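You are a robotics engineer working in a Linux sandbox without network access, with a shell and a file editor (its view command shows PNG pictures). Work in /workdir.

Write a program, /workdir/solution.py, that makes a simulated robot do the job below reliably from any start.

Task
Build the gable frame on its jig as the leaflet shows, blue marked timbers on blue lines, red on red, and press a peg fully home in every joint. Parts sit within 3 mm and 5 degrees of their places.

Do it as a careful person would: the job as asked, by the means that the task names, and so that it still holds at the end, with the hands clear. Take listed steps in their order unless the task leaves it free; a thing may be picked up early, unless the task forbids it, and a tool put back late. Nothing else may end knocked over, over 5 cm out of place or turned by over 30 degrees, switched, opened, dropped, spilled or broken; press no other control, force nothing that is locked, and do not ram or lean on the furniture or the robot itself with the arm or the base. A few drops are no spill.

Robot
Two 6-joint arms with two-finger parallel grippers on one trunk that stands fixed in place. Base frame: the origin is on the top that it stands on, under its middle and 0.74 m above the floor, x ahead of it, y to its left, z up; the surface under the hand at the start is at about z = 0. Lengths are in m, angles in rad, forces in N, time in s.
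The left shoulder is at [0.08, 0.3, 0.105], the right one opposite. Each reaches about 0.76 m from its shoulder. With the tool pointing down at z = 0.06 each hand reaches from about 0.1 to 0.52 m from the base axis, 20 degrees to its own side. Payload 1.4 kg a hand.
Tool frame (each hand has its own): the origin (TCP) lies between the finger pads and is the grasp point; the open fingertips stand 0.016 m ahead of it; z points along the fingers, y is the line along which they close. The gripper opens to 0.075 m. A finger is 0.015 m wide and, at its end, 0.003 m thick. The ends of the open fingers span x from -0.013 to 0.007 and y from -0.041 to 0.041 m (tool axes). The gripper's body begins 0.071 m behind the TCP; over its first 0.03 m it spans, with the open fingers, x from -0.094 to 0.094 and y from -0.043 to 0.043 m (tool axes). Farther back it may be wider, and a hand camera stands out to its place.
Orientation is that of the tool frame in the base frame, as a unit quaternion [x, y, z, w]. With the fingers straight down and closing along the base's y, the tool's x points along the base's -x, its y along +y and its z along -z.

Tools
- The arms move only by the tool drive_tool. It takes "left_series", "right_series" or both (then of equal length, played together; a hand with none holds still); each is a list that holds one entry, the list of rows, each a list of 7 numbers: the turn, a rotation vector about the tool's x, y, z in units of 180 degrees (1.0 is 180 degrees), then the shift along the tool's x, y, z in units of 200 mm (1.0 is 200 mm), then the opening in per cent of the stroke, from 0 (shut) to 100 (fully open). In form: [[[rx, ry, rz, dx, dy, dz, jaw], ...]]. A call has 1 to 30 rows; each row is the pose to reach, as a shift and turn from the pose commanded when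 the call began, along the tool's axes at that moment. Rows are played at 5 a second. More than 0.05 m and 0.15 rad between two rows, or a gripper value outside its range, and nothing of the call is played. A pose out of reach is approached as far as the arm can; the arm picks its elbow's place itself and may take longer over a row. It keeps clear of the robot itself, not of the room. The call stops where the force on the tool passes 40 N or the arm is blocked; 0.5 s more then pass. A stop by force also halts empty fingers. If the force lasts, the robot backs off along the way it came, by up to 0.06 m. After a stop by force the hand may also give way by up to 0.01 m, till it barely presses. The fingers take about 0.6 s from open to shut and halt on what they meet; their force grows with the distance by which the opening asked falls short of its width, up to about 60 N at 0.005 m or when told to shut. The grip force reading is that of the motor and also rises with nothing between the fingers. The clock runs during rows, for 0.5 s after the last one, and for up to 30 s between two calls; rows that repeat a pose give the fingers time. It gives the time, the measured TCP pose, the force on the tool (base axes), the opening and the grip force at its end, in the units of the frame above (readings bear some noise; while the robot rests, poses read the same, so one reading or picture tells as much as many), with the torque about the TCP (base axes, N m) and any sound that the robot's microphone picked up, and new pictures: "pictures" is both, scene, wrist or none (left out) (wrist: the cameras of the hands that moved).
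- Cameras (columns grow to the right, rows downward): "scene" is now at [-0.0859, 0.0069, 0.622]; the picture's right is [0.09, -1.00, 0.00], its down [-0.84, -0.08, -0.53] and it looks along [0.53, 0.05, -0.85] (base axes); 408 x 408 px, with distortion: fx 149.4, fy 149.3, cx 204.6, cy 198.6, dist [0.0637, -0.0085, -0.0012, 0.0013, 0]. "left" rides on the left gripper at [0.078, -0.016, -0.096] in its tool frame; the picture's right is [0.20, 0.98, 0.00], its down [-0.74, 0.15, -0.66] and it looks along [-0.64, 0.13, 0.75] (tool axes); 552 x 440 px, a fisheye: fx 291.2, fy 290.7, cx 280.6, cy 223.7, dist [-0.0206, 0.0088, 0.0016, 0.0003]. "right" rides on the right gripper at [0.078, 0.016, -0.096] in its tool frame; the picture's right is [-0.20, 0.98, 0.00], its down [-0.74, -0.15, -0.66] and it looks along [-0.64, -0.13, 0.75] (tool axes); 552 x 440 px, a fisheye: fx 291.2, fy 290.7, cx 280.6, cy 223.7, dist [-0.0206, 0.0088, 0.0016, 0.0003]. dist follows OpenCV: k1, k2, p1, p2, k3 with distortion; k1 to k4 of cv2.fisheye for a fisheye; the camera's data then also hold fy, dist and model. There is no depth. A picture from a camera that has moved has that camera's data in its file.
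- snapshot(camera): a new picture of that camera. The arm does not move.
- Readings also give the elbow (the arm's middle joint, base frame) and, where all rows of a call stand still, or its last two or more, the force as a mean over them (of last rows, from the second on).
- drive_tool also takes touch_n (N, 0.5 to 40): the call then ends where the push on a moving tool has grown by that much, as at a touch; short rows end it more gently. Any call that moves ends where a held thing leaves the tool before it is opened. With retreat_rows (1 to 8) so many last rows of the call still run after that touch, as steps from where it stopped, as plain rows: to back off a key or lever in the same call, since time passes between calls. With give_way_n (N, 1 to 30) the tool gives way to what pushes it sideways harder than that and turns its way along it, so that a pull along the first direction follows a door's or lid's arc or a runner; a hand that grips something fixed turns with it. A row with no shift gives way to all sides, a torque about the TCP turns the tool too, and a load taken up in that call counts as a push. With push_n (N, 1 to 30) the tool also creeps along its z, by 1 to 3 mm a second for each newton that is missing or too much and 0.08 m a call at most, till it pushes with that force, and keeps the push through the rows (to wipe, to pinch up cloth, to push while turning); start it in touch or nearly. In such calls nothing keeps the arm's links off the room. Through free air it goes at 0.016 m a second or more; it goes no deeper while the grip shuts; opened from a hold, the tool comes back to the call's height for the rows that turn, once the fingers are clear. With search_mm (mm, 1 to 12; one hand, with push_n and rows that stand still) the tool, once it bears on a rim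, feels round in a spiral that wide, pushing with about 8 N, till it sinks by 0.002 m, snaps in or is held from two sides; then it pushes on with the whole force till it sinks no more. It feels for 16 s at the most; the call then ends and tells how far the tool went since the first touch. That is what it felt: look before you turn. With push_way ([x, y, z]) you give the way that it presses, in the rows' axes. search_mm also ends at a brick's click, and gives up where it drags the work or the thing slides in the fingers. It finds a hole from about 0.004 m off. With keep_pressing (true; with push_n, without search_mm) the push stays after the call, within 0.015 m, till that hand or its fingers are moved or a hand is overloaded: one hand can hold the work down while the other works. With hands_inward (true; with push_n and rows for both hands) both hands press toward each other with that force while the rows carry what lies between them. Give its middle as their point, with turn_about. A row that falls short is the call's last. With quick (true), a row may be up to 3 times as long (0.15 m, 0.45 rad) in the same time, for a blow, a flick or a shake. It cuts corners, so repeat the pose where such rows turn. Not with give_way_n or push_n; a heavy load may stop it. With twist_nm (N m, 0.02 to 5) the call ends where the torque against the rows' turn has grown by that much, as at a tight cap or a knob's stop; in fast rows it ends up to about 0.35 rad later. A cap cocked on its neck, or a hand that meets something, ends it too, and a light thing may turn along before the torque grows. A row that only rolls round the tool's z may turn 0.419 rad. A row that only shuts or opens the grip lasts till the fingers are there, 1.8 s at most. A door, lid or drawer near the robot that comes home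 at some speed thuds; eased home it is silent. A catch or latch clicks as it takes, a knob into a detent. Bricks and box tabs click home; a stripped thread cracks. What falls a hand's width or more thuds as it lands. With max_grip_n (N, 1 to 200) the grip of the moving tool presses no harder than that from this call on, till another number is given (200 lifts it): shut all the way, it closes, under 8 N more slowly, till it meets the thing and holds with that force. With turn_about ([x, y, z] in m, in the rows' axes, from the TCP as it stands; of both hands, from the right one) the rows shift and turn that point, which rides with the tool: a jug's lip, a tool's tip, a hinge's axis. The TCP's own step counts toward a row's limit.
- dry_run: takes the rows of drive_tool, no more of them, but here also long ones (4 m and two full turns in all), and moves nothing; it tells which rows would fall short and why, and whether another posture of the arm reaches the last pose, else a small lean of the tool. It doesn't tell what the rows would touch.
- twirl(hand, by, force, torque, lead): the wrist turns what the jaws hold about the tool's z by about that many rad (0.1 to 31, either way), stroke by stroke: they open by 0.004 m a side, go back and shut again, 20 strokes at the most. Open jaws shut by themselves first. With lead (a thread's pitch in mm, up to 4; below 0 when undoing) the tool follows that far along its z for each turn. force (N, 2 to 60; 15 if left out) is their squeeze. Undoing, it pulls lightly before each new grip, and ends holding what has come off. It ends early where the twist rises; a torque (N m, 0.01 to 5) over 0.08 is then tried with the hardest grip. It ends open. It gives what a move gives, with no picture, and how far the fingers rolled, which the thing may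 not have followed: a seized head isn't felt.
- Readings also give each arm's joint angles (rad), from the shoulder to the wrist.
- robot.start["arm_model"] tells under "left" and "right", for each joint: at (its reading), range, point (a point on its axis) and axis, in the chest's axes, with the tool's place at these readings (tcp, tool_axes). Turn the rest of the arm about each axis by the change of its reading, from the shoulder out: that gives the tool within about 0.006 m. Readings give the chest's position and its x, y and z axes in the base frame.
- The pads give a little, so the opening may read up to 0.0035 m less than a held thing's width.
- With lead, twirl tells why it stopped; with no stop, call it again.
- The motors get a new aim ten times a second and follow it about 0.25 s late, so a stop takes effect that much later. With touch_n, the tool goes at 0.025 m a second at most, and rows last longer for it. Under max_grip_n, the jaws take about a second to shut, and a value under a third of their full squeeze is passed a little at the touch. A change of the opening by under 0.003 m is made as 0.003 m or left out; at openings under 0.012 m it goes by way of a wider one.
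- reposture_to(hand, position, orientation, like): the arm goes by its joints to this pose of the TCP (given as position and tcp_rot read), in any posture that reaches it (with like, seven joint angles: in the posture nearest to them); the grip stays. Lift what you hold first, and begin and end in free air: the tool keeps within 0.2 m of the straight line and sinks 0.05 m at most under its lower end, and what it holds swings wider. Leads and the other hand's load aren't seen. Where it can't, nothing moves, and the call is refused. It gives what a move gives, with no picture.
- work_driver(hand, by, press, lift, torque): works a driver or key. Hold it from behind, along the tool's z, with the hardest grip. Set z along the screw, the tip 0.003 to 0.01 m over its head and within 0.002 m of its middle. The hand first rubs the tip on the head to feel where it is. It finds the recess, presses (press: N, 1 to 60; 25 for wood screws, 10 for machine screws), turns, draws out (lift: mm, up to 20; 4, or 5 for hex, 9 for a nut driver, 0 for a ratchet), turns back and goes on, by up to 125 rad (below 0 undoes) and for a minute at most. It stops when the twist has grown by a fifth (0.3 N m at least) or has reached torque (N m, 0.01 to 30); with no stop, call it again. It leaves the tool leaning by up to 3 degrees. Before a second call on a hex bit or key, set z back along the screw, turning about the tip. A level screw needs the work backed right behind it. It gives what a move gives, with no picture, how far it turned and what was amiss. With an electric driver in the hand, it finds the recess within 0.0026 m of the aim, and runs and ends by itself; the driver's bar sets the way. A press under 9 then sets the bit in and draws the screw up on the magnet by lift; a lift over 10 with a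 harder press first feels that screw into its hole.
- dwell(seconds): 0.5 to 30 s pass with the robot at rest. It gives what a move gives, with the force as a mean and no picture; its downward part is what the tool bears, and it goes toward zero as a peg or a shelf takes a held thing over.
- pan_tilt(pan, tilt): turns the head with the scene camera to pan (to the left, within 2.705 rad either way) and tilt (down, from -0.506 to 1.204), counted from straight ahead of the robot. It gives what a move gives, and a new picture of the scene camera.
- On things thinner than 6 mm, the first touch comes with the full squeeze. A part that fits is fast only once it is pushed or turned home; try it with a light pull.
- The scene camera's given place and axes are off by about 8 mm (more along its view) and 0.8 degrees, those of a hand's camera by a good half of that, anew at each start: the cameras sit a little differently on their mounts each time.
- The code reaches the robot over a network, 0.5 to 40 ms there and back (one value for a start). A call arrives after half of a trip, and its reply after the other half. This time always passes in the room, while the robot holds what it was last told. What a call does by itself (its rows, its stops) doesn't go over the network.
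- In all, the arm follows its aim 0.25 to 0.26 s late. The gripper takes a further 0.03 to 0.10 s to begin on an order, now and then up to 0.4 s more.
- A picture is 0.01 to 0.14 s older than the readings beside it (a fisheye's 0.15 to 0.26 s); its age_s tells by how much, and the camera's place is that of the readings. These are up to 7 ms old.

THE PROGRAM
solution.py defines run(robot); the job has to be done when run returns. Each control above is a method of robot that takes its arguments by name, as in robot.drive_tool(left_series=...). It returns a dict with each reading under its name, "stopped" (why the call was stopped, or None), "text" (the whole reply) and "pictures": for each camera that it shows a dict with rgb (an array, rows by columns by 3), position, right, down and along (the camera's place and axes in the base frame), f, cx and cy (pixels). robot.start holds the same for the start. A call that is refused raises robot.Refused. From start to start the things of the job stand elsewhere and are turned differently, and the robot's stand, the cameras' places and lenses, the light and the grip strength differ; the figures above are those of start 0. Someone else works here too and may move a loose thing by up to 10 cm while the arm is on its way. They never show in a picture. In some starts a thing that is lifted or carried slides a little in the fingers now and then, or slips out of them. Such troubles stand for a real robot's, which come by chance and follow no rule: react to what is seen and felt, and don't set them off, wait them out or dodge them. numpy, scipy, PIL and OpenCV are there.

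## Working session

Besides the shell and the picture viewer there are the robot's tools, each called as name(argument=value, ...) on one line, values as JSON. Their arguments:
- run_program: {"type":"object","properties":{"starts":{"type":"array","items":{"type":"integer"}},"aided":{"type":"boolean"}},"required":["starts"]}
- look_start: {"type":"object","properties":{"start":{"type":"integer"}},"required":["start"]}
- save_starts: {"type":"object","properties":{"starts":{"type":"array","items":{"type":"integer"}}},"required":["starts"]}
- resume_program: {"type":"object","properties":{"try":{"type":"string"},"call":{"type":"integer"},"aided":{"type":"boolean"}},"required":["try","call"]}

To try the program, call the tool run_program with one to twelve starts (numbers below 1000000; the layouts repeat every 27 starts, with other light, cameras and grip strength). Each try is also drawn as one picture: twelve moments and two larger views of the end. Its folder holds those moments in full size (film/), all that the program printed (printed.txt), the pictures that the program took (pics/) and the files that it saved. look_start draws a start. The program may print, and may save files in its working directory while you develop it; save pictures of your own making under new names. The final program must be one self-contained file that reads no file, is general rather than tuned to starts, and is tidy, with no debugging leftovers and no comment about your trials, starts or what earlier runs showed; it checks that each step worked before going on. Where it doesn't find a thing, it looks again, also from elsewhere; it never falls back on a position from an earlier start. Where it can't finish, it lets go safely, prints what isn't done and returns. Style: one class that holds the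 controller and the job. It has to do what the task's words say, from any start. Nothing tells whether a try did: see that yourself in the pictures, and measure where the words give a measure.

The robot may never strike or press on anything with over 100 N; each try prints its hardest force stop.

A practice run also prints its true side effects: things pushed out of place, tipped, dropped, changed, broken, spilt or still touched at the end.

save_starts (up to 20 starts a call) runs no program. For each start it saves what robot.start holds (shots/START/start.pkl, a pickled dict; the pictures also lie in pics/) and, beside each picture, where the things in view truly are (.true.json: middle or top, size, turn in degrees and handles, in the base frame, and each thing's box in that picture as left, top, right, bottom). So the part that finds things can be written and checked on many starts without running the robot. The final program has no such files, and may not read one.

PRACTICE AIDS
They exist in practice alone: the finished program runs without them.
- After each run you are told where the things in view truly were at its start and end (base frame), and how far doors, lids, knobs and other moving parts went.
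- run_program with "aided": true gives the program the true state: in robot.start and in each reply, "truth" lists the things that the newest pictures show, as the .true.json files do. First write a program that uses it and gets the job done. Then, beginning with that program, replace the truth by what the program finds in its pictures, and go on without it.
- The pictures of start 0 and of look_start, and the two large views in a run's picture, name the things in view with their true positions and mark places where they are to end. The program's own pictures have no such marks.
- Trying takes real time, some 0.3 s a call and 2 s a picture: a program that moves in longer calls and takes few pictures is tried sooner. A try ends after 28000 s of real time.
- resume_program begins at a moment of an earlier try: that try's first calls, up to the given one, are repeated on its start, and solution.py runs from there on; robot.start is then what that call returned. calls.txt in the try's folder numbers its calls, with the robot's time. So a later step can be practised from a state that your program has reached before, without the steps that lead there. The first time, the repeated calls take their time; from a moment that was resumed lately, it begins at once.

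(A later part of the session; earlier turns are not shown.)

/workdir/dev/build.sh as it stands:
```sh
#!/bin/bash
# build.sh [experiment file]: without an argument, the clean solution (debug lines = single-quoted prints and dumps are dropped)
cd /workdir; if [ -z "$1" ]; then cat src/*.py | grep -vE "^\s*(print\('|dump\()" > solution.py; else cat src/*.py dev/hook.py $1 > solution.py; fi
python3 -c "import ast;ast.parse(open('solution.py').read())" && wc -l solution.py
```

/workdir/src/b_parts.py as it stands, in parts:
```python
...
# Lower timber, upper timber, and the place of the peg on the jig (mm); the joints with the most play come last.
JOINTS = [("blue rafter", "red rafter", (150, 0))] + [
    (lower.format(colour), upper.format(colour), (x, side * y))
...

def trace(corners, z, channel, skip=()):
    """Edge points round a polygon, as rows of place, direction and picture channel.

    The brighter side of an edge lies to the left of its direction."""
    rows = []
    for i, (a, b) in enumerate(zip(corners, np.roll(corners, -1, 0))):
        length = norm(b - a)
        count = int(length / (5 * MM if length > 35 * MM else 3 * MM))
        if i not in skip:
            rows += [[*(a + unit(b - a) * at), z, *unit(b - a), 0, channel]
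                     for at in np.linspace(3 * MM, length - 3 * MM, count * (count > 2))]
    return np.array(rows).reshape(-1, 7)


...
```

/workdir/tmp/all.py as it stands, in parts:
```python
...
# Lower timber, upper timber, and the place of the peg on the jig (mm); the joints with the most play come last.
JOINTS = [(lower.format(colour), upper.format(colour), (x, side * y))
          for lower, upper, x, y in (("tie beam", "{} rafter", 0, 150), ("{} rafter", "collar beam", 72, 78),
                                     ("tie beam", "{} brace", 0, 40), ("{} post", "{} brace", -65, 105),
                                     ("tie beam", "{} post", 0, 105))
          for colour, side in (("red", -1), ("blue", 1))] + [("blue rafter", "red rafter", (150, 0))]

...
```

```bash
cd /workdir; cat src/i_pegs.py; cat dev/x20.py dev/hook.py
```

```text
    # ---- taking up pegs

    @staticmethod
    def peg_grips(width, styles=PLAIN_GRIPS):
        """Tool poses in a lying peg's frame for its shank, its head or its ends, what speaks against each,
        and which of them let the right hand pass it to the left one."""
        ends, shank = width == HEAD + SHANK, width == 2 * SHANK_RADIUS
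        turn, clear, tilt, lean, skew, aside, across = (styles * [1, 1, 1, 1 - ends, 1 - shank, 1 - shank, 1]).T
        tools = (spin(Y, np.pi / 2) @ spin(Z, turn + skew + ends * np.pi / 2) @ spin(X, lean) @ spin(Y, tilt)
                 @ shift(MM + aside, across, -FINGERTIP))
        points = apply(tools, finger_points([width + PEG_ROOM]))
        depth = HEAD_RADIUS - clear - points[..., 0].max(1)
        beside, above = (np.where(points[..., 0] + depth[:, None] > -reach, points[..., 2], 1).min(1)
                         for reach in (HEAD_RADIUS + MM, 24 * MM))
        tools = shift(depth, 0, 3.5 * MM - beside if shank else (SHANK * ends - HEAD) / 2) @ tools
        off_centre, off_middle = np.abs(aside) + np.abs(skew) * width / 2, np.abs(across) + np.abs(skew) * 5 * MM
        costs = (((6 * MM - depth) / (3 * MM))**2 + 2 * ends + (off_centre / (3 * MM))**2 + (off_middle / (2 * MM))**2
                 + (np.maximum(np.abs(tilt) - 0.6, 0) / 0.15)**2 + (lean / 0.15)**2 * (1 - ends))
        sound = ((lean == 0) | (clear < MM)) & (off_centre < 7 * MM) & (off_middle < 5 * MM) & (np.abs(lean) < 0.27)
        q = np.nan_to_num(inverse("right", MEETING @ tools))
        handy = shank & (beside - above < 2.6 * MM) & (slack(q) > 0.1) & (np.abs(q[:, 4]) < HANDOVER_BEND)
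        return tools, np.where(sound, costs, np.inf), handy

    @staticmethod
    def head_grip(tilt):
        """A peg's pose in the tool frame when the fingers hold its head from behind, with the tip tilted toward the camera."""
        return shift(-1.5 * MM, 0, FINGERTIP) @ spin(Y, tilt) @ shift(z=5 * MM + 7 * MM * np.abs(np.sin(tilt)))

    def plan_head_grip(self, arm, poses, reliefs, tilts=HEAD_TILTS):
        """For each pose of a standing peg and each tilt, the least cost of holding its head, and the turn for that."""
        turns = np.arange(0, 2 * np.pi, 0.1)
        tools = poses[:, None, None] @ spin(Z, turns) @ inv(self.head_grip(np.array(tilts)))[:, None]
        bend, roll = np.moveaxis(np.nan_to_num(self.joints(arm, tools)[..., 4:]), -1, 0)
        costs = self.costs(arm, tools, [2 * HEAD_RADIUS + PEG_ROOM], reliefs) + 4 * bend**2 + roll**2 / 2
        return costs.min(-1) + (np.array(tilts) / 0.4)**2, turns[costs.argmin(-1)]

    def plan_side_grip(self, arm, peg, width, reliefs, thorough):
        """The best of the plain grips of this width on a lying peg, or the best that a search finds."""
        styles, scale = PLAIN_GRIPS, GRIP_SPREAD
        if thorough:
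            styles = np.repeat(styles[styles[:, 1] < MM], 30, 0)
            styles = np.vstack([PLAIN_GRIPS, styles + scale * self.rng.normal(size=styles.shape)])
        for _ in range(5 if thorough else 1):
            tools, costs, handy = self.peg_grips(width, styles)
            handy &= arm is self.right
            costs += self.costs(arm, peg.pose @ tools, [width, width + PEG_ROOM], reliefs) + 5 * ~handy
            order, scale = np.argsort(costs)[:12], 0.6 * scale
            styles = np.vstack([styles[order], np.repeat(styles[order], 20, 0) + scale * self.rng.normal(size=(240, 7))])
        return Plan(costs[order[0]], peg, arm, tools[order[0]], width, handy[order[0]])

    def plan_peg(self, peg, reliefs, thorough=False):
        """The best grip on a peg, with the tool's pose in the peg's frame; a handy grip leads on to a joint."""
        plans = []
        for arm in (self.right, self.left):
            if standing(peg):
                homes = np.array([self.home(joint) for joint in ([peg.joint] if peg.joint else self.open_joints())])
                costs, turns = self.plan_head_grip(arm, np.r_[peg.pose[None], homes], reliefs)
                total = costs[0] + costs[1:].min(0)
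                tool = spin(Z, turns[0, total.argmin()]) @ inv(self.head_grip(HEAD_TILTS[total.argmin()]))
                plans.append(Plan(total.min() - 20, peg, arm, tool, 2 * HEAD_RADIUS, True))
            elif norm(place(peg.pose) - arm_base(arm.hand)) < 0.68:
                plans += [self.plan_side_grip(arm, peg, width, reliefs, thorough)
                          for width in (2 * SHANK_RADIUS, 2 * HEAD_RADIUS, HEAD + SHANK)]
        return min(plans, key=lambda plan: plan.cost, default=Plan(np.inf, peg))

    def improve(self, plan):
        """Looks harder for a way to get at a lying peg whose plain grips are awkward."""
        peg, reliefs = plan.thing, self.widened(plan.thing)
        if plan.cost > PLAIN and not standing(peg):
            plan = self.plan_peg(peg, reliefs, thorough=True)
            plan = self.or_push(plan, reliefs, lambda pose: self.plan_peg(new_peg(pose, 1), reliefs).cost)
        return self.feasible(plan)

    def close_in(self, arm, peg, tool, opening):
        """Brings the fingers close over a peg; gives the view from there and the peg as that shows it."""
        planned = peg.pose
        view = self.reach_for(arm, planned @ tool)
        self.review(view)
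        self.lose(peg, place(planned))
        same = [new for new in self.detect_pegs([view], place(planned)) if norm(spine(new.pose) - spine(planned)).max() < 7 * MM]
        if not same:
            raise Trouble("a peg has moved")
        peg, arm.opening = same[0], opening
        view = self.steer(arm, view, shift(z=0.018) @ peg.pose @ tool, pace=0.008, look=True)
        if not standing(peg):
            peg.pose = fit_peg(view, peg.pose, spread([0.003, 0.003, 0.05], [MM, MM, 0.1 * MM])).pose
        return view, peg

    def pick_peg(self, plan):
        arm = plan.arm
        view, peg = self.close_in(arm, plan.thing, plan.tool, plan.width + PEG_ROOM)
        tool = shift(z=0 if standing(peg) else -1.5 * MM) @ peg.pose @ plan.tool
        self.descend(arm, view, tool, 0.005)
        self.grasp(arm, peg, inv(tool) @ peg.pose, plan.width)
        self.lift(arm)
        print('   picked', self.robot.n, round(float(peg.score), 2), arm.width)

    def relocate(self, plan):
        """Brings a peg to a better place."""
        if plan.way is None:
            self.pick_peg(plan)
            self.lay_handy(plan.arm)
        else:
            self.push(plan)

    def lay_handy(self, arm):
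        """Lays the held peg down where the right hand gets a good grip on its shank."""
        reliefs, (tools, costs, handy) = self.widened(arm.held), self.peg_grips(2 * SHANK_RADIUS)
        poses = self.free_spots(arm.held, reliefs, spin(Y, np.pi / 2))
        total = self.costs(arm, poses @ inv(arm.grip), [arm.width + PEG_ROOM], reliefs)
        total += 3 * norm(place(poses) - place(self.tool(arm)))
        total += self.costs(self.right, poses[:, None] @ tools[np.argsort(costs + 99 * ~handy)[:3]], [2 * SHANK_RADIUS + PEG_ROOM], reliefs).min(1)
        if np.isinf(total.min()):
            raise Trouble("there is no handy place for a peg")
        self.lay_down(arm, poses[total.argmin()])

    def arm_error(self, view):
        """Where the jig and the frame show the tool to be, in the frame of the tool as it is reckoned."""
        with contextlib.suppress(Trouble):
            self.localise(view)
        return inv(self.tool(view.arm)) @ self.view_tool(view)

    def hand_over(self, tilt):
        """The right hand holds out a peg by its shank, the left one takes it by the head, and the right camera measures that."""
        left, right, grip = self.left, self.right, self.head_grip(tilt)
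        across = unit(np.cross(right.grip[:3, 2], [0, 0, 1]))
        right.grip[:3, :2] = np.c_[np.cross(across, right.grip[:3, 2]), across]
        right_error = self.arm_error(self.travel(right, MEETING @ inv(right.grip), look=True))
        self.check_hold(right)
        left.opening, tool = 0.026, self.tool(right) @ right_error @ right.grip @ spin(Z, np.pi / 2) @ inv(grip)
        self.travel(left, tool @ shift(z=-APPROACH))
        view = self.move(left, tool @ shift(z=-0.02), pace=0.008, look=True)
        left_error = self.arm_error(view)
        self.steer(left, view, tool, pace=0.006)
        if self.shut(left, 2 * HEAD_RADIUS):
            left.held, left.grip, right.held = right.held, grip, None
            view, tool = self.set_opening(right, 0.04, look=True), self.tool(left) @ left_error
            view.pose = self.tool(right) @ right_error @ self.mount(right)
            view.free = hide(view, view.free, [apply(tool, solid) for solid in gripper_solids(left.width)], 1)
            fit = fit_peg(view, tool @ grip, spread([0.01, 0.02, 0.01], [2 * MM, 0.1 * MM, 2.5 * MM], tool), SHANK_OUTLINE)
            print('   across', self.robot.n, fit.count, round(fit.share, 2), (place(inv(tool @ grip) @ fit.pose) * 1e3).round(1))
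            if fit.share > 0.55:
                left.grip = inv(tool) @ fit.pose
        else:
            self.set_opening(left, 0.03)
        self.move(left, self.tool(left, left.want) @ shift(z=-APPROACH), pace=0.012)
        if left.held is None:
            raise Trouble("the left hand missed a peg")

    # ---- driving pegs home

    def open_joints(self):
        return [joint for joint in JOINTS if joint not in [peg.joint for peg in self.pegs]]

    def home(self, joint):
        """The pose of a peg that is home in a joint."""
        return shift(*self.hole(joint[1], joint[0])) @ DOWN

    def measure_peg(self, view, doubt):
        """Measures how a peg that is held by the head sits in the fingers, save for its distance from the camera."""
        arm, tool = view.arm, self.view_tool(view)
        axes = tool.copy()
        axes[:3, 2] = unit(apply(tool @ arm.grip, TIP[None])[0] - place(view.pose))
        axes[:3, 0] = unit(np.cross(axes[:3, 1], axes[:3, 2]))
        fit = fit_peg(view, tool @ arm.grip, spread([0.003] * 3, [doubt, doubt / 2, 0.01 * MM], axes), SHANK_OUTLINE)
        if fit.share > 0.7:
            arm.grip = inv(tool) @ fit.pose
        print('    measured', fit.count, round(fit.share, 2), (apply(arm.grip, TIP[None])[0] * 1e3).round(1))

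    def peg_error(self, view, doubt=0):
        """Adds to the view the held peg's tip, how far that is off its hole, and how high over its home.

        With a doubt (m), the peg is first measured in the fingers."""
        self.check_hold(view.arm)
        if doubt:
            self.measure_peg(view, doubt)
        view.tip = apply(self.view_tool(self.localise(view)) @ view.arm.grip, TIP[None])[0]
        miss = view.tip - apply(self.home(view.arm.held.joint), TIP[None])[0]
        view.off, view.high = norm(miss[:2]), miss[2]
        print('    ', self.robot.n, (miss * 1e3).round(1))
        return view

    def slide_on_ray(self, view, way, length):
        """Corrects the held peg's distance from the camera, so that its tip goes so far this way."""
        ray = unit(view.tip - place(view.pose))
        view.arm.grip = shift(*length / (ray @ way) * ray @ self.view_tool(view)[:3, :3]) @ view.arm.grip

    def enter_hole(self, arm, turn):
        """Steers the held peg's tip into its hole; where it lands on the rim, that tells its distance from the camera."""
        def goal(high):
            return shift(z=high) @ self.home(arm.held.joint) @ spin(Z, turn) @ inv(arm.grip)

        self.park(self.other(arm))
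        view = self.travel(arm, goal(SHANK + 0.02), look=True)
        for attempt in range(9):
            self.peg_error(view, 1.5 * MM)
            for _ in range(4 if attempt else 3):
                view = self.steer(arm, view, goal(SHANK + (5 if attempt else 6) * MM), pace=0.006, look=True)
                if self.peg_error(view, 0.4 * MM).off < MM:
                    break
            self.steer(arm, view, goal(SHANK - 6 * MM), pace=0.004, push=(place(arm.grip), 2))
            self.bear(arm, apply(arm.grip, TIP[None])[0], 16)
            view = self.peg_error(self.ease(arm, look=True))
            hidden = sample(view.oak, project(view, view.tip + np.outer((1, 2, 3), [0, 0, MM]))).max() < 0.5
            print('    tip', sample(view.oak, project(view, view.tip + np.outer((1, 2, 3), [0, 0, MM]))))
            if hidden and view.high < SHANK - 2 * MM and view.off < 5 * MM:
                way = unit((view.tip - place(view.pose)) * (1, 1, 0))
                self.slide_on_ray(view, way, (place(goal(0) @ arm.grip) - view.tip) @ way)
                print('   entered', attempt, (apply(arm.grip, TIP[None])[0] * 1e3).round(1))
                return
            self.slide_on_ray(view, np.eye(3)[Z], 0.75 * np.clip(SHANK - view.high, -5 * MM, 5 * MM))
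            view = self.move(arm, shift(z=0.016) @ self.tool(arm), pace=0.008, look=True)
        raise Trouble("a peg does not find its hole")

    def press_peg(self, arm):
        """Presses the held peg home, works the timbers into line where it sticks, lets go and looks how it sits."""
        peg, tip = arm.held, apply(arm.grip, TIP[None])[0]
        for attempt in range(3):
            with contextlib.suppress(Trouble):  # the robot ends a press that is too much for its joints
                self.bear(arm, tip, 26)
                if attempt or peg.presses:
                    self.wiggle(arm, tip, np.diag([0.03, 0.03, 0]), 2, 26)
                    self.bear(arm, tip, 34)
            view = self.peg_error(self.ease(arm, look=True))
            if view.high < 3 * MM or attempt == 2:
                break
            toward = np.clip(self.hole(*peg.joint[:2]) - view.tip, -4 * MM, 4 * MM)[:2]
            self.wiggle(arm, tip, np.diag([0.05, 0.05, 0]), 3.5 + 0.7 * (attempt + peg.presses), 4, toward)
        print('  clearance', -apply(inv(arm.grip), finger_points([0]))[:, 2].max() * 1e3)
        peg.presses += 1
        self.check_peg(self.leave_peg(arm, look=True), peg)

    def leave_peg(self, arm, **options):
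        """Lets go of a peg that stands in its joint."""
        peg = arm.held
        view = self.let_go(arm, 2 * HEAD_RADIUS + PEG_ROOM, **options)
        peg.pose = self.home(peg.joint)
        self.pegs.append(peg)
        return view

    def check_peg(self, view, peg):
        """Measures how far a peg stands out of its joint and notes whether it is home; an unclear one is not."""
        self.localise(view)
        home = self.home(peg.joint)
        ray = place(home) - place(view.pose)
        cov = spread([0.005] * 3, [0.2 * MM, MM, 5 * MM], spin(Z, np.arctan2(ray[1], ray[0])))
        fit = fit_peg(view, shift(z=4 * MM) @ home, cov, HEAD_OUTLINE)
        oak = sample(view.oak, project(view, spine(home)[:5])).mean()
        print('  checked', self.robot.n, fit.count, round(fit.share, 2), oak.round(2), ((place(fit.pose) - place(home)) * 1e3).round(1))
        if oak < 0.3 and fit.share < 0.6:
            self.lose(peg, place(home))
            raise Trouble("a peg is not in its joint")
        peg.pose = fit.pose if fit.share >= 0.6 else shift(z=4 * MM) @ home
        peg.seated = peg.pose[2, 3] - home[2, 3] < (1.2 + 0.4 * peg.presses) * MM or peg.presses > 5

    def press_again(self, arm, peg, tool):
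        """Takes another look at a peg that stands in its joint and, if it is not home, presses it by the head."""
        view = self.reach_for(arm, peg.pose @ tool)
        self.check_peg(view, peg)
        if peg.seated:
            return
        arm.opening = 2 * HEAD_RADIUS + PEG_ROOM
        for lift in (0.02, 0, 0, 0):
            view = self.localise(self.steer(arm, view, shift(z=lift) @ peg.pose @ tool, pace=0.006, look=True))
            print('    regrip', self.robot.n, ((place(self.view_tool(view)) - place(peg.pose @ tool)) * 1e3).round(1))
            if norm(place(self.view_tool(view)) - place(peg.pose @ tool)) < 1.8 * MM:
                break
        self.grasp(arm, peg, inv(self.view_tool(view)) @ peg.pose, 2 * HEAD_RADIUS)
        self.press_peg(arm)

    def load_peg(self, plan):
        """Gets a peg into a hand by its head and chooses its joint; gives that arm and its turn about the peg."""
        stood = standing(plan.thing)
        self.pick_peg(plan)
        if stood:
            arm, joints, tilts = plan.arm, self.open_joints(), [np.arcsin(plan.arm.grip[0, 2])]
        else:
            arm, joints, tilts = self.left, self.open_joints()[:1], HEAD_TILTS
        homes = np.array([self.home(joint) for joint in joints])
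        costs, turns = self.plan_head_grip(arm, homes, self.widened(None), tilts)
        joint, tilt = np.unravel_index(costs.argmin(), costs.shape)
        print('   joint', joints[joint], tilts[tilt], costs.min().round(1), 'nominal', apply(self.head_grip(tilts[tilt]), TIP[None])[0] * 1e3)
        if arm.held is None:
            self.hand_over(tilts[tilt])
        arm.held.joint = joints[joint]
        return arm, turns[joint, tilt]

    def place_peg(self):
        """Brings one more peg home, the easiest first."""
        done = len(self.seated_pegs())
        for _ in range(12):
            self.look_round()
            for passes in (1, 2):
                if len(self.pegs) == done:
                    self.take_stock(passes)
            plans = [self.plan_peg(peg, self.widened(peg)) for peg in self.pegs if not peg.seated]
            if not plans:
                raise Trouble("no more pegs are to be seen")
            plan = self.improve(min(plans, key=lambda plan: min(plan.cost, 100) + 100 * max(CLEARLY - plan.thing.score, 0)))
            print('peg', self.robot.n, round(plan.cost, 1), plan.arm.hand, round(plan.width, 3), plan.handy, place(plan.thing.pose) * 1e3, inv(plan.tool)[:3, 2], plan.way)
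            if plan.thing.joint:
                self.press_again(plan.arm, plan.thing, plan.tool)
            elif plan.handy:
                arm, turn = self.load_peg(plan)
                self.enter_hole(arm, turn)
                self.press_peg(arm)
            else:
                self.relocate(plan)
            if len(self.seated_pegs()) > done:
                return
        raise Trouble("a peg does not get home")
def run(robot):
    g=hooked(robot)
    try: g.build()
    except Exception: print('CRASH',traceback.format_exc()[-900:])
    realprint(''.join(l[:110].strip()+'\n' for l in LOG if 'TROUBLE' in l or '~' in l or 'Stopped' in l)[-1200:]+''.join(l for l in LOG if 'CRASH' in l),sum(t.seated for t in g.timbers.values()),len(g.seated_pegs()),g.robot.n)


# ======== DEV HOOK ========
import pickle, time, os, traceback
np.set_printoptions(precision=3,suppress=True,linewidth=200)
class Tap:
    def __init__(s,r): s.r=r; s.start=r.start; s.Refused=r.Refused; s.n=0; s.calls=[]
    def __getattr__(s,k):
        f=getattr(s.r,k)
        def call(**a):
            res=f(**a); s.n+=1
            if res.get('stopped') or 'out of reach' in res['text'] or 'short' in res['text']: print('   !',s.n,k,res.get('stopped'),[l[:200] for l in res['text'].split('\n') if 'reach' in l or 'short' in l])
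            for l in res['text'].split('\n'):
                if 'sound' in l.lower() or 'microphone' in l.lower(): print('   ~',s.n,l[:150])
            return res
        return call
def dump(g,name):
    st={k:v for k,v in g.__dict__.items() if k not in('robot','reply')}
    pickle.dump(st,open(name,'wb'))
def hooked(robot,state=None):
    os.makedirs('v',exist_ok=True); cv2.setNumThreads(0)
    if state:
        s=int(os.getcwd().split('start')[1].split('_')[0]); state=state.format(s)
        g=GableBuilder(SimpleNamespace(start=pickle.load(open(f'/workdir/shots/{s}/start.pkl','rb'))))
        st=pickle.load(open('/workdir/runs/'+state,'rb'))
        for new,old in zip(g.arms,st['arms']):
            for k,x in new.__dict__.items(): old.__dict__.setdefault(k,x)
        fresh=g.timbers
        for n,t in st['timbers'].items():
            for k,x in fresh[n].__dict__.items():
                if k not in('pose','seated','last_seen','rolled_about') or k not in t.__dict__: t.__dict__[k]=x
        for p in st['pegs']: p.__dict__.setdefault('joint',None); p.__dict__.setdefault('presses',0)
        st.pop('lines'); st.pop('grips',0); g.__dict__.update(st); g.robot=Tap(robot); g.reply=robot.start
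    else: g=GableBuilder(Tap(robot))
    mk=g.make_view
    def make_view(arm,picture):
        v=mk(arm,picture); g.last_view=None
        d=dict(hand=arm.hand,pose=v.pose.copy(),cov=v.cov,q=arm.q,aim=arm.aim,width=arm.width,n=g.robot.n,who=[f.name for f in traceback.extract_stack()[-7:-1]],
               picture={k:x for k,x in picture.items() if k!='rgb'},png=cv2.imencode('.png',picture['rgb'])[1],held=getattr(arm.held,'name',None),grip=arm.grip,truth=g.reply.get('truth'))
        pickle.dump(d,open(f'v/{g.robot.n:04d}.pkl','wb')); return v
    g.__class__.make_view0=g.__class__.make_view
    object.__setattr__(g,'make_view',make_view)
    return g
_dump=dump
def dump(g,name):
    st={k:v for k,v in g.__dict__.items() if k not in('robot','reply','make_view','grips')}
    pickle.dump(st,open(name,'wb')); print('saved',name,'at call',g.robot.n,'clock',g.reply['clock'],'cpu',round(time.process_time()))
import builtins, io
LOG=[]; realprint=builtins.print
def print(*a,**k):
    b=io.StringIO(); realprint(*a,file=b,**k); LOG.append(b.getvalue()); open('log.txt','a').write(b.getvalue())
```

```bash
cd /workdir; python3 - <<'E'
s=open('src/b_parts.py').read()
a=s.index('JOINTS = ['); b=s.index('\n\n\ndef trace')
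new='''JOINTS = [(lower.format(colour), upper.format(colour), (x, side * y))
          for lower, upper, x, y in (("tie beam", "{} rafter", 0, 150), ("{} rafter", "collar beam", 72, 78),
                                     ("tie beam", "{} brace", 0, 40), ("{} post", "{} brace", -65, 105),
                                     ("tie beam", "{} post", 0, 105))
          for colour, side in (("red", -1), ("blue", 1))] + [("blue rafter", "red rafter", (150, 0))]'''
open('src/b_parts.py','w').write(s[:a]+new+s[b:])
E
dev/build.sh dev/x20.py; df -h /workdir | tail -1; du -sh runs; free -m
```

```text
2283 solution.py
/dev/vda        252G  9.7G   72G  12% /
8.2G	runs
               total        used        free      shared  buff/cache   available
Mem:            3984         408        3010          13         818        3575
Swap:              0           0           0
```

run_program(starts=[13,15,16,17,18,19,1,2], aided=true)

```text
start 13: the program ran to its end; ended at 1596 s after 749 calls; force stops 0; side effects: none; picture: runs/042_start13/film.png
truly, at the start (base frame, m): tie beam middle [0.467, 0.337, 0.01], turned 2.0 degrees; collar beam middle [0.415, 0.569, 0.01], turned 179.0 degrees; blue marked post middle [0.271, 0.48, 0.01], turned -159.0 degrees; blue marked brace middle [0.285, -0.225, 0.01], turned 0.0 degrees; blue marked rafter middle [0.342, -0.183, 0.01], turned -1.0 degrees; red marked post middle [0.674, -0.213, 0.01], turned -163.0 degrees; red marked brace middle [0.595, 0.484, 0.01], turned 130.0 degrees; red marked rafter middle [0.346, 0.387, 0.01], turned -1.0 degrees; oak peg middle [0.562, -0.197, 0.007], turned -124.0 degrees; oak peg middle [0.484, -0.133, 0.012], turned -85.0 degrees; oak peg middle [0.553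, -0.276, 0.007], turned -163.0 degrees; oak peg middle [0.23, -0.286, 0.007], turned -49.0 degrees; oak peg middle [0.548, -0.347, 0.007], turned -40.0 degrees; oak peg middle [0.335, -0.401, 0.007], turned 19.0 degrees; oak peg middle [0.361, -0.131, 0.006], turned -84.0 degrees; oak peg middle [0.463, -0.422, 0.007], turned 24.0 degrees
truly, at the end (base frame, m): tie beam middle [0.368, 0.081, 0.022], turned -90.0 degrees; collar beam middle [0.44, 0.081, 0.022], turned -90.0 degrees; blue marked post middle [0.306, 0.185, 0.022], turned 0.0 degrees; blue marked brace middle [0.336, 0.153, 0.022], turned -45.0 degrees; blue marked rafter middle [0.43, 0.168, 0.022], turned -45.0 degrees; red marked post middle [0.306, -0.024, 0.022], turned 0.0 degrees; red marked brace middle [0.336, 0.008, 0.022], turned 45.0 degrees; red marked rafter middle [0.43, -0.007, 0.022], turned 45.0 degrees; oak peg middle [0.368, -0.024, 0.03], turned 23.0 degrees; oak peg middle [0.368, 0.041, 0.03], turned 51.0 degrees; oak peg middle [0.44, 0.003, 0.03], turned 50.0 degrees; oak peg middle [0.518, 0.081, 0.03], turned 39.0 degrees; oak peg middle [0.44, 0.159, 0.03], turned 70.0 degrees; oak peg middle [0.368, -0.069, 0.03], turned 30.0 degrees; peg block middle [0.375, -0.31, 0.013], turned -90.0 degrees; folded work shorts middle [0.202, -0.76, 0.024], turned 1.0 degrees
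TROUBLE the left arm stopped short (stopped in row 6 (left hand): the held thing left the tool; the commanded
 8 11 749

start 15: the program ran to its end; ended at 2283 s after 1061 calls; force stops 1, the hardest at 40 N; side effects: none; picture: runs/042_start15/film.png
truly, at the start (base frame, m): tie beam middle [0.52, 0.336, 0.01], turned -2.0 degrees; collar beam middle [0.275, 0.546, 0.01], turned -154.0 degrees; blue marked post middle [0.342, 0.445, 0.01], turned 2.0 degrees; blue marked brace middle [0.29, -0.239, 0.01], turned -1.0 degrees; blue marked rafter middle [0.388, -0.18, 0.01], turned 1.0 degrees; red marked post middle [0.465, -0.225, 0.01], turned 0.0 degrees; red marked brace middle [0.626, 0.484, 0.01], turned 158.0 degrees; red marked rafter middle [0.344, 0.394, 0.01], turned -2.0 degrees; oak peg middle [0.432, -0.405, 0.007], turned -17.0 degrees; oak peg middle [0.408, -0.36, 0.007], turned -14.0 degrees; oak peg middle [0.646, -0.235, 0.007], turned 12.0 degrees; oak peg middle [0.331, -0.153, 0.006], turned 132.0 degrees; oak peg middle [0.353, -0.378, 0.007], turned 6.0 degrees; oak peg middle [0.486, -0.376, 0.007], turned -25.0 degrees; oak peg middle [0.397, -0.268, 0.007], turned -6.0 degrees; oak peg middle [0.386, -0.45, 0.007], turned -161.0 degrees
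truly, at the end (base frame, m): tie beam middle [0.369, 0.081, 0.022], turned -90.0 degrees; collar beam middle [0.44, 0.081, 0.022], turned -90.0 degrees; blue marked post middle [0.306, 0.185, 0.022], turned 0.0 degrees; blue marked brace middle [0.336, 0.153, 0.022], turned -45.0 degrees; blue marked rafter middle [0.431, 0.169, 0.022], turned -45.0 degrees; red marked post middle [0.307, -0.024, 0.022], turned 0.0 degrees; red marked brace middle [0.336, 0.008, 0.022], turned 45.0 degrees; red marked rafter middle [0.431, -0.007, 0.022], turned 45.0 degrees; oak peg middle [0.441, 0.003, 0.031], turned 47.0 degrees; oak peg middle [0.519, 0.081, 0.03], turned 89.0 degrees; oak peg middle [0.44, 0.159, 0.03], turned 50.0 degrees; peg block middle [0.374, -0.309, 0.013], turned -94.0 degrees; folded work shorts middle [0.202, -0.76, 0.024], turned 1.0 degrees; folded work shorts middle [0.21, -0.766, 0.008], turned -1.0 degrees
TROUBLE a peg does not find its hole 707
TROUBLE a peg has moved 718
TROUBLE the fingers missed the peg 950
TROUBLE the fingers missed the peg 966
 8 11 1061

start 16: the program ran to its end; ended at 1669 s after 741 calls; force stops 0; side effects: none; picture: runs/042_start16/film.png
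truly, at the start (base frame, m): tie beam middle [0.414, 0.334, 0.01], turned -1.0 degrees; collar beam middle [0.343, 0.482, 0.01], turned 1.0 degrees; blue marked post middle [0.295, 0.434, 0.01], turned 1.0 degrees; blue marked brace middle [0.334, -0.227, 0.01], turned -2.0 degrees; blue marked rafter middle [0.363, -0.177, 0.01], turned -1.0 degrees; red marked post middle [0.504, -0.219, 0.01], turned 2.0 degrees; red marked brace middle [0.407, 0.545, 0.01], turned 16.0 degrees; red marked rafter middle [0.397, 0.394, 0.01], turned 0.0 degrees; oak peg middle [0.104, -0.13, 0.007], turned 81.0 degrees; oak peg middle [0.233, -0.339, 0.007], turned 149.0 degrees; oak peg middle [0.472, -0.135, 0.006], turned -72.0 degrees; oak peg middle [0.648, -0.276, 0.007], turned 152.0 degrees; oak peg middle [0.284, -0.402, 0.007], turned -174.0 degrees; oak peg middle [0.559, -0.019, 0.014], turned 13.0 degrees; oak peg middle [0.338, -0.44, 0.007], turned 123.0 degrees; oak peg middle [0.558, -0.273, 0.007], turned -161.0 degrees
truly, at the end (base frame, m): tie beam middle [0.369, 0.081, 0.022], turned -90.0 degrees; collar beam middle [0.441, 0.081, 0.022], turned -90.0 degrees; blue marked post middle [0.306, 0.185, 0.022], turned 0.0 degrees; blue marked brace middle [0.336, 0.153, 0.022], turned -45.0 degrees; blue marked rafter middle [0.431, 0.169, 0.022], turned -45.0 degrees; red marked post middle [0.307, -0.024, 0.022], turned 0.0 degrees; red marked brace middle [0.336, 0.008, 0.022], turned 45.0 degrees; red marked rafter middle [0.431, -0.006, 0.022], turned 45.0 degrees; oak peg middle [0.519, 0.082, 0.03], turned 90.0 degrees; oak peg middle [0.369, -0.024, 0.03], turned -24.0 degrees; oak peg middle [0.441, 0.003, 0.03], turned 57.0 degrees; oak peg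 middle [0.44, 0.159, 0.03], turned 74.0 degrees; peg block middle [0.375, -0.31, 0.013], turned -90.0 degrees; folded work shorts middle [0.202, -0.76, 0.024], turned 1.0 degrees; folded work shorts middle [0.21, -0.766, 0.008], turned -1.0 degrees
 8 11 741

start 17: the program ran to its end; ended at 1388 s after 639 calls; force stops 0; side effects: none; picture: runs/042_start17/film.png
truly, at the start (base frame, m): tie beam middle [0.382, 0.341, 0.01], turned 0.0 degrees; collar beam middle [0.27, 0.557, 0.01], turned -137.0 degrees; blue marked post middle [0.325, 0.441, 0.01], turned -6.0 degrees; blue marked brace middle [0.241, -0.221, 0.01], turned -5.0 degrees; blue marked rafter middle [0.375, -0.17, 0.01], turned 0.0 degrees; red marked post middle [0.438, -0.404, 0.01], turned -5.0 degrees; red marked brace middle [0.46, 0.517, 0.01], turned 23.0 degrees; red marked rafter middle [0.437, 0.386, 0.01], turned 1.0 degrees; oak peg middle [0.641, -0.267, 0.007], turned -61.0 degrees; oak peg middle [0.212, -0.404, 0.007], turned -151.0 degrees; oak peg middle [0.481, -0.236, 0.007], turned 149.0 degrees; oak peg middle [0.175, -0.15, 0.007], turned -33.0 degrees; oak peg middle [0.416, -0.247, 0.007], turned -11.0 degrees; oak peg middle [0.576, -0.315, 0.007], turned 117.0 degrees; oak peg middle [0.322, -0.417, 0.007], turned -168.0 degrees; oak peg middle [0.39, -0.217, 0.007], turned 69.0 degrees
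truly, at the end (base frame, m): tie beam middle [0.368, 0.081, 0.022], turned -90.0 degrees; collar beam middle [0.44, 0.081, 0.022], turned -90.0 degrees; blue marked post middle [0.306, 0.186, 0.022], turned 0.0 degrees; blue marked brace middle [0.336, 0.153, 0.022], turned -45.0 degrees; blue marked rafter middle [0.43, 0.168, 0.022], turned -45.0 degrees; red marked post middle [0.306, -0.024, 0.022], turned 0.0 degrees; red marked brace middle [0.336, 0.008, 0.022], turned 45.0 degrees; red marked rafter middle [0.43, -0.007, 0.022], turned 45.0 degrees; oak peg middle [0.44, 0.159, 0.03], turned 72.0 degrees; oak peg middle [0.44, 0.003, 0.03], turned 56.0 degrees; oak peg middle [0.518, 0.081, 0.03], turned -91.0 degrees; oak peg middle [0.368, -0.024, 0.03], turned 44.0 degrees; peg block middle [0.375, -0.31, 0.013], turned -90.0 degrees; folded work shorts middle [0.202, -0.76, 0.024], turned 1.0 degrees; folded work shorts middle [0.21, -0.766, 0.008], turned -1.0 degrees
TROUBLE the red post has moved 119
 8 11 639

start 18: the program ran to its end; ended at 1687 s after 810 calls; force stops 0; side effects: none; picture: runs/042_start18/film.png
truly, at the start (base frame, m): tie beam middle [0.446, 0.333, 0.01], turned -3.0 degrees; collar beam middle [0.631, 0.509, 0.01], turned 1.0 degrees; blue marked post middle [0.319, 0.513, 0.01], turned 154.0 degrees; blue marked brace middle [0.298, -0.237, 0.01], turned -3.0 degrees; blue marked rafter middle [0.327, -0.175, 0.01], turned -4.0 degrees; red marked post middle [0.459, -0.226, 0.01], turned 4.0 degrees; red marked brace middle [0.506, 0.444, 0.01], turned 5.0 degrees; red marked rafter middle [0.406, 0.388, 0.01], turned 2.0 degrees; oak peg middle [0.125, 0.06, 0.007], turned 151.0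 degrees; oak peg middle [0.395, -0.433, 0.007], turned 94.0 degrees; oak peg middle [0.136, -0.195, 0.007], turned 90.0 degrees; oak peg middle [0.439, -0.381, 0.007], turned -62.0 degrees; oak peg middle [0.343, -0.393, 0.007], turned 42.0 degrees; oak peg middle [0.322, -0.292, 0.025], turned -179.0 degrees; oak peg middle [0.643, -0.295, 0.007], turned 121.0 degrees; oak peg middle [0.57, -0.208, 0.007], turned -27.0 degrees
truly, at the end (base frame, m): tie beam middle [0.368, 0.081, 0.022], turned -90.0 degrees; collar beam middle [0.44, 0.081, 0.022], turned -90.0 degrees; blue marked post middle [0.306, 0.185, 0.022], turned 0.0 degrees; blue marked brace middle [0.336, 0.153, 0.022], turned -45.0 degrees; blue marked rafter middle [0.43, 0.168, 0.022], turned -45.0 degrees; red marked post middle [0.306, -0.025, 0.022], turned 0.0 degrees; red marked brace middle [0.336, 0.008, 0.022], turned 45.0 degrees; red marked rafter middle [0.43, -0.007, 0.022], turned 45.0 degrees; oak peg middle [0.44, 0.003, 0.031], turned 52.0 degrees; oak peg middle [0.368, -0.024, 0.03], turned 66.0 degrees; oak peg middle [0.44, 0.158, 0.03], turned 74.0 degrees; oak peg middle [0.518, 0.081, 0.03], turned 38.0 degrees; peg block middle [0.374, -0.32, 0.013], turned -89.0 degrees; folded work shorts middle [0.202, -0.76, 0.024], turned 1.0 degrees; folded work shorts middle [0.21, -0.766, 0.008], turned -1.0 degrees
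TROUBLE the fingers missed the peg 714
 8 11 810

start 19: the program ran to its end; ended at 1947 s after 854 calls; force stops 0; side effects: none; picture: runs/042_start19/film.png
truly, at the start (base frame, m): tie beam middle [0.417, 0.334, 0.01], turned 2.0 degrees; collar beam middle [0.49, 0.58, 0.01], turned -137.0 degrees; blue marked post middle [0.31, 0.449, 0.01], turned 4.0 degrees; blue marked brace middle [0.285, -0.225, 0.01], turned 0.0 degrees; blue marked rafter middle [0.386, -0.177, 0.01], turned 0.0 degrees; red marked post middle [0.648, -0.249, 0.01], turned 14.0 degrees; red marked brace middle [0.586, 0.403, 0.01], turned -170.0 degrees; red marked rafter middle [0.359, 0.383, 0.01], turned -2.0 degrees; oak peg middle [0.41, -0.225, 0.007], turned -26.0 degrees; oak peg middle [0.417, -0.357, 0.007], turned -20.0 degrees; oak peg middle [0.163, -0.133, 0.007], turned -155.0 degrees; oak peg middle [0.302, -0.404, 0.007], turned 78.0 degrees; oak peg middle [0.237, -0.294, 0.006], turned 143.0 degrees; oak peg middle [0.473, -0.402, 0.007], turned 47.0 degrees; oak peg middle [0.315, -0.264, 0.007], turned -11.0 degrees; oak peg middle [0.352, -0.409, 0.007], turned 21.0 degrees
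truly, at the end (base frame, m): tie beam middle [0.369, 0.081, 0.022], turned -90.0 degrees; collar beam middle [0.441, 0.082, 0.022], turned -90.0 degrees; blue marked post middle [0.307, 0.186, 0.022], turned 0.0 degrees; blue marked brace middle [0.336, 0.153, 0.022], turned -45.0 degrees; blue marked rafter middle [0.431, 0.169, 0.022], turned -45.0 degrees; red marked post middle [0.308, -0.024, 0.022], turned 0.0 degrees; red marked brace middle [0.356, 0.032, 0.034], turned 34.0 degrees; red marked rafter middle [0.432, -0.006, 0.022], turned 45.0 degrees; oak peg middle [0.519, 0.082, 0.03], turned 51.0 degrees; oak peg middle [0.389, 0.06, 0.052], turned 46.0 degrees; oak peg middle [0.442, 0.004, 0.03], turned 56.0 degrees; oak peg middle [0.441, 0.16, 0.03], turned 77.0 degrees; oak peg middle [0.37, -0.024, 0.03], turned 66.0 degrees; peg block middle [0.375, -0.31, 0.013], turned -90.0 degrees; folded work shorts middle [0.202, -0.76, 0.024], turned 1.0 degrees; folded work shorts middle [0.21, -0.766, 0.008], turned -1.0 degrees
TROUBLE the red brace has slid in the fingers 193
TROUBLE a peg has moved 386
TROUBLE a peg has moved 759
 8 11 854

start 1: the program ran to its end; ended at 3687 s after 1545 calls; force stops 0; side effects: none; picture: runs/042_start1/film.png
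truly, at the start (base frame, m): tie beam middle [0.353, 0.339, 0.01], turned -2.0 degrees; collar beam middle [0.46, 0.571, 0.01], turned 15.0 degrees; blue marked post middle [0.238, 0.472, 0.01], turned 13.0 degrees; blue marked brace middle [0.257, -0.221, 0.01], turned -1.0 degrees; blue marked rafter middle [0.348, -0.173, 0.01], turned -1.0 degrees; red marked post middle [0.448, -0.218, 0.01], turned 4.0 degrees; red marked brace middle [0.452, 0.461, 0.01], turned 18.0 degrees; red marked rafter middle [0.375, 0.385, 0.01], turned 0.0 degrees; oak peg middle [0.665, -0.311, 0.007], turned -69.0 degrees; oak peg middle [0.12, -0.199, 0.007], turned -81.0 degrees; oak peg middle [0.61, -0.184, 0.007], turned 90.0 degrees; oak peg middle [0.391, -0.267, 0.007], turned -9.0 degrees; oak peg middle [0.43, -0.371, 0.007], turned 64.0 degrees; oak peg middle [0.341, -0.262, 0.007], turned 3.0 degrees; oak peg middle [0.652, -0.189, 0.007], turned 106.0 degrees; oak peg middle [0.155, -0.26, 0.007], turned 176.0 degrees
truly, at the end (base frame, m): tie beam middle [0.368, 0.08, 0.022], turned -90.0 degrees; collar beam middle [0.44, 0.08, 0.022], turned -90.0 degrees; blue marked post middle [0.306, 0.185, 0.022], turned 0.0 degrees; blue marked brace middle [0.353, 0.135, 0.032], turned -45.0 degrees; blue marked rafter middle [0.43, 0.168, 0.022], turned -45.0 degrees; red marked post middle [0.307, -0.025, 0.022], turned 0.0 degrees; red marked brace middle [0.336, 0.007, 0.022], turned 45.0 degrees; red marked rafter middle [0.43, -0.008, 0.022], turned 45.0 degrees; oak peg middle [0.44, 0.002, 0.031], turned 72.0 degrees; oak peg middle [0.368, -0.025, 0.03], turned 59.0 degrees; oak peg middle [0.368, 0.04, 0.03], turned 72.0 degrees; oak peg middle [0.518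, 0.08, 0.03], turned 173.0 degrees; oak peg middle [0.44, 0.158, 0.03], turned 89.0 degrees; oak peg middle [0.385, 0.102, 0.043], turned 29.0 degrees; oak peg middle [0.368, -0.07, 0.031], turned 4.0 degrees; peg block middle [0.379, -0.311, 0.013], turned -93.0 degrees
TROUBLE a peg has moved 369
TROUBLE a peg has moved 390
TROUBLE a peg does not find its hole 610
TROUBLE a peg has moved 622
TROUBLE the fingers missed the peg 638
TROUBLE a peg has moved 697
TROUBLE a peg has moved 705
TROUBLE the right arm stopped short (out of reach) 776
TROUBLE a peg has moved 788
TROUBLE a peg has moved 928
TROUBLE the fingers missed the peg 943
TROUBLE a peg does not get home 1069
TROUBLE a peg does not get home 1206
TROUBLE a peg does not get home 1337
TROUBLE the left hand missed a peg 1422
 8 11 1545

start 2: the program ran to its end; ended at 1643 s after 756 calls; force stops 0; side effects: none; picture: runs/042_start2/film.png
truly, at the start (base frame, m): tie beam middle [0.358, 0.317, 0.01], turned 1.0 degrees; collar beam middle [0.255, 0.578, 0.01], turned 79.0 degrees; blue marked post middle [0.123, 0.514, 0.01], turned 12.0 degrees; blue marked brace middle [0.235, -0.211, 0.01], turned 0.0 degrees; blue marked rafter middle [0.275, -0.17, 0.01], turned 0.0 degrees; red marked post middle [0.406, -0.214, 0.01], turned -4.0 degrees; red marked brace middle [0.476, 0.465, 0.01], turned 18.0 degrees; red marked rafter middle [0.239, 0.4, 0.01], turned -14.0 degrees; oak peg middle [0.456, -0.154, 0.007], turned 91.0 degrees; oak peg middle [-0.004, -0.198, 0.007], turned -41.0 degrees; oak peg middle [0.502, -0.373, 0.007], turned -125.0 degrees; oak peg middle [0.085, -0.066, 0.007], turned 155.0 degrees; oak peg middle [0.425, -0.373, 0.007], turned 2.0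 degrees; oak peg middle [0.504, -0.267, 0.007], turned -10.0 degrees; oak peg middle [0.355, -0.392, 0.007], turned 163.0 degrees; oak peg middle [0.233, -0.402, 0.007], turned -68.0 degrees
truly, at the end (base frame, m): tie beam middle [0.268, 0.081, 0.022], turned -90.0 degrees; collar beam middle [0.34, 0.081, 0.022], turned -90.0 degrees; blue marked post middle [0.206, 0.186, 0.022], turned 0.0 degrees; blue marked brace middle [0.236, 0.153, 0.022], turned -45.0 degrees; blue marked rafter middle [0.331, 0.169, 0.022], turned -45.0 degrees; red marked post middle [0.206, -0.024, 0.022], turned 0.0 degrees; red marked brace middle [0.236, 0.008, 0.022], turned 45.0 degrees; red marked rafter middle [0.331, -0.007, 0.022], turned 45.0 degrees; oak peg middle [0.268, 0.041, 0.03], turned 37.0 degrees; oak peg middle [0.418, 0.081, 0.03], turned 38.0 degrees; oak peg middle [0.268, -0.024, 0.03], turned 67.0 degrees; oak peg middle [0.34, 0.003, 0.03], turned 43.0 degrees; oak peg middle [0.34, 0.159, 0.03], turned 60.0 degrees; oak peg middle [0.269, -0.069, 0.03], turned 28.0 degrees; peg block middle [0.275, -0.31, 0.013], turned -90.0 degrees; leaflet middle [0.587, 0.064, 0.133], turned -91.0 degrees
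TROUBLE the blue post has moved 103
TROUBLE a peg has moved 587
TROUBLE a peg has moved 623
TROUBLE a peg has moved 697
 8 11 756
```

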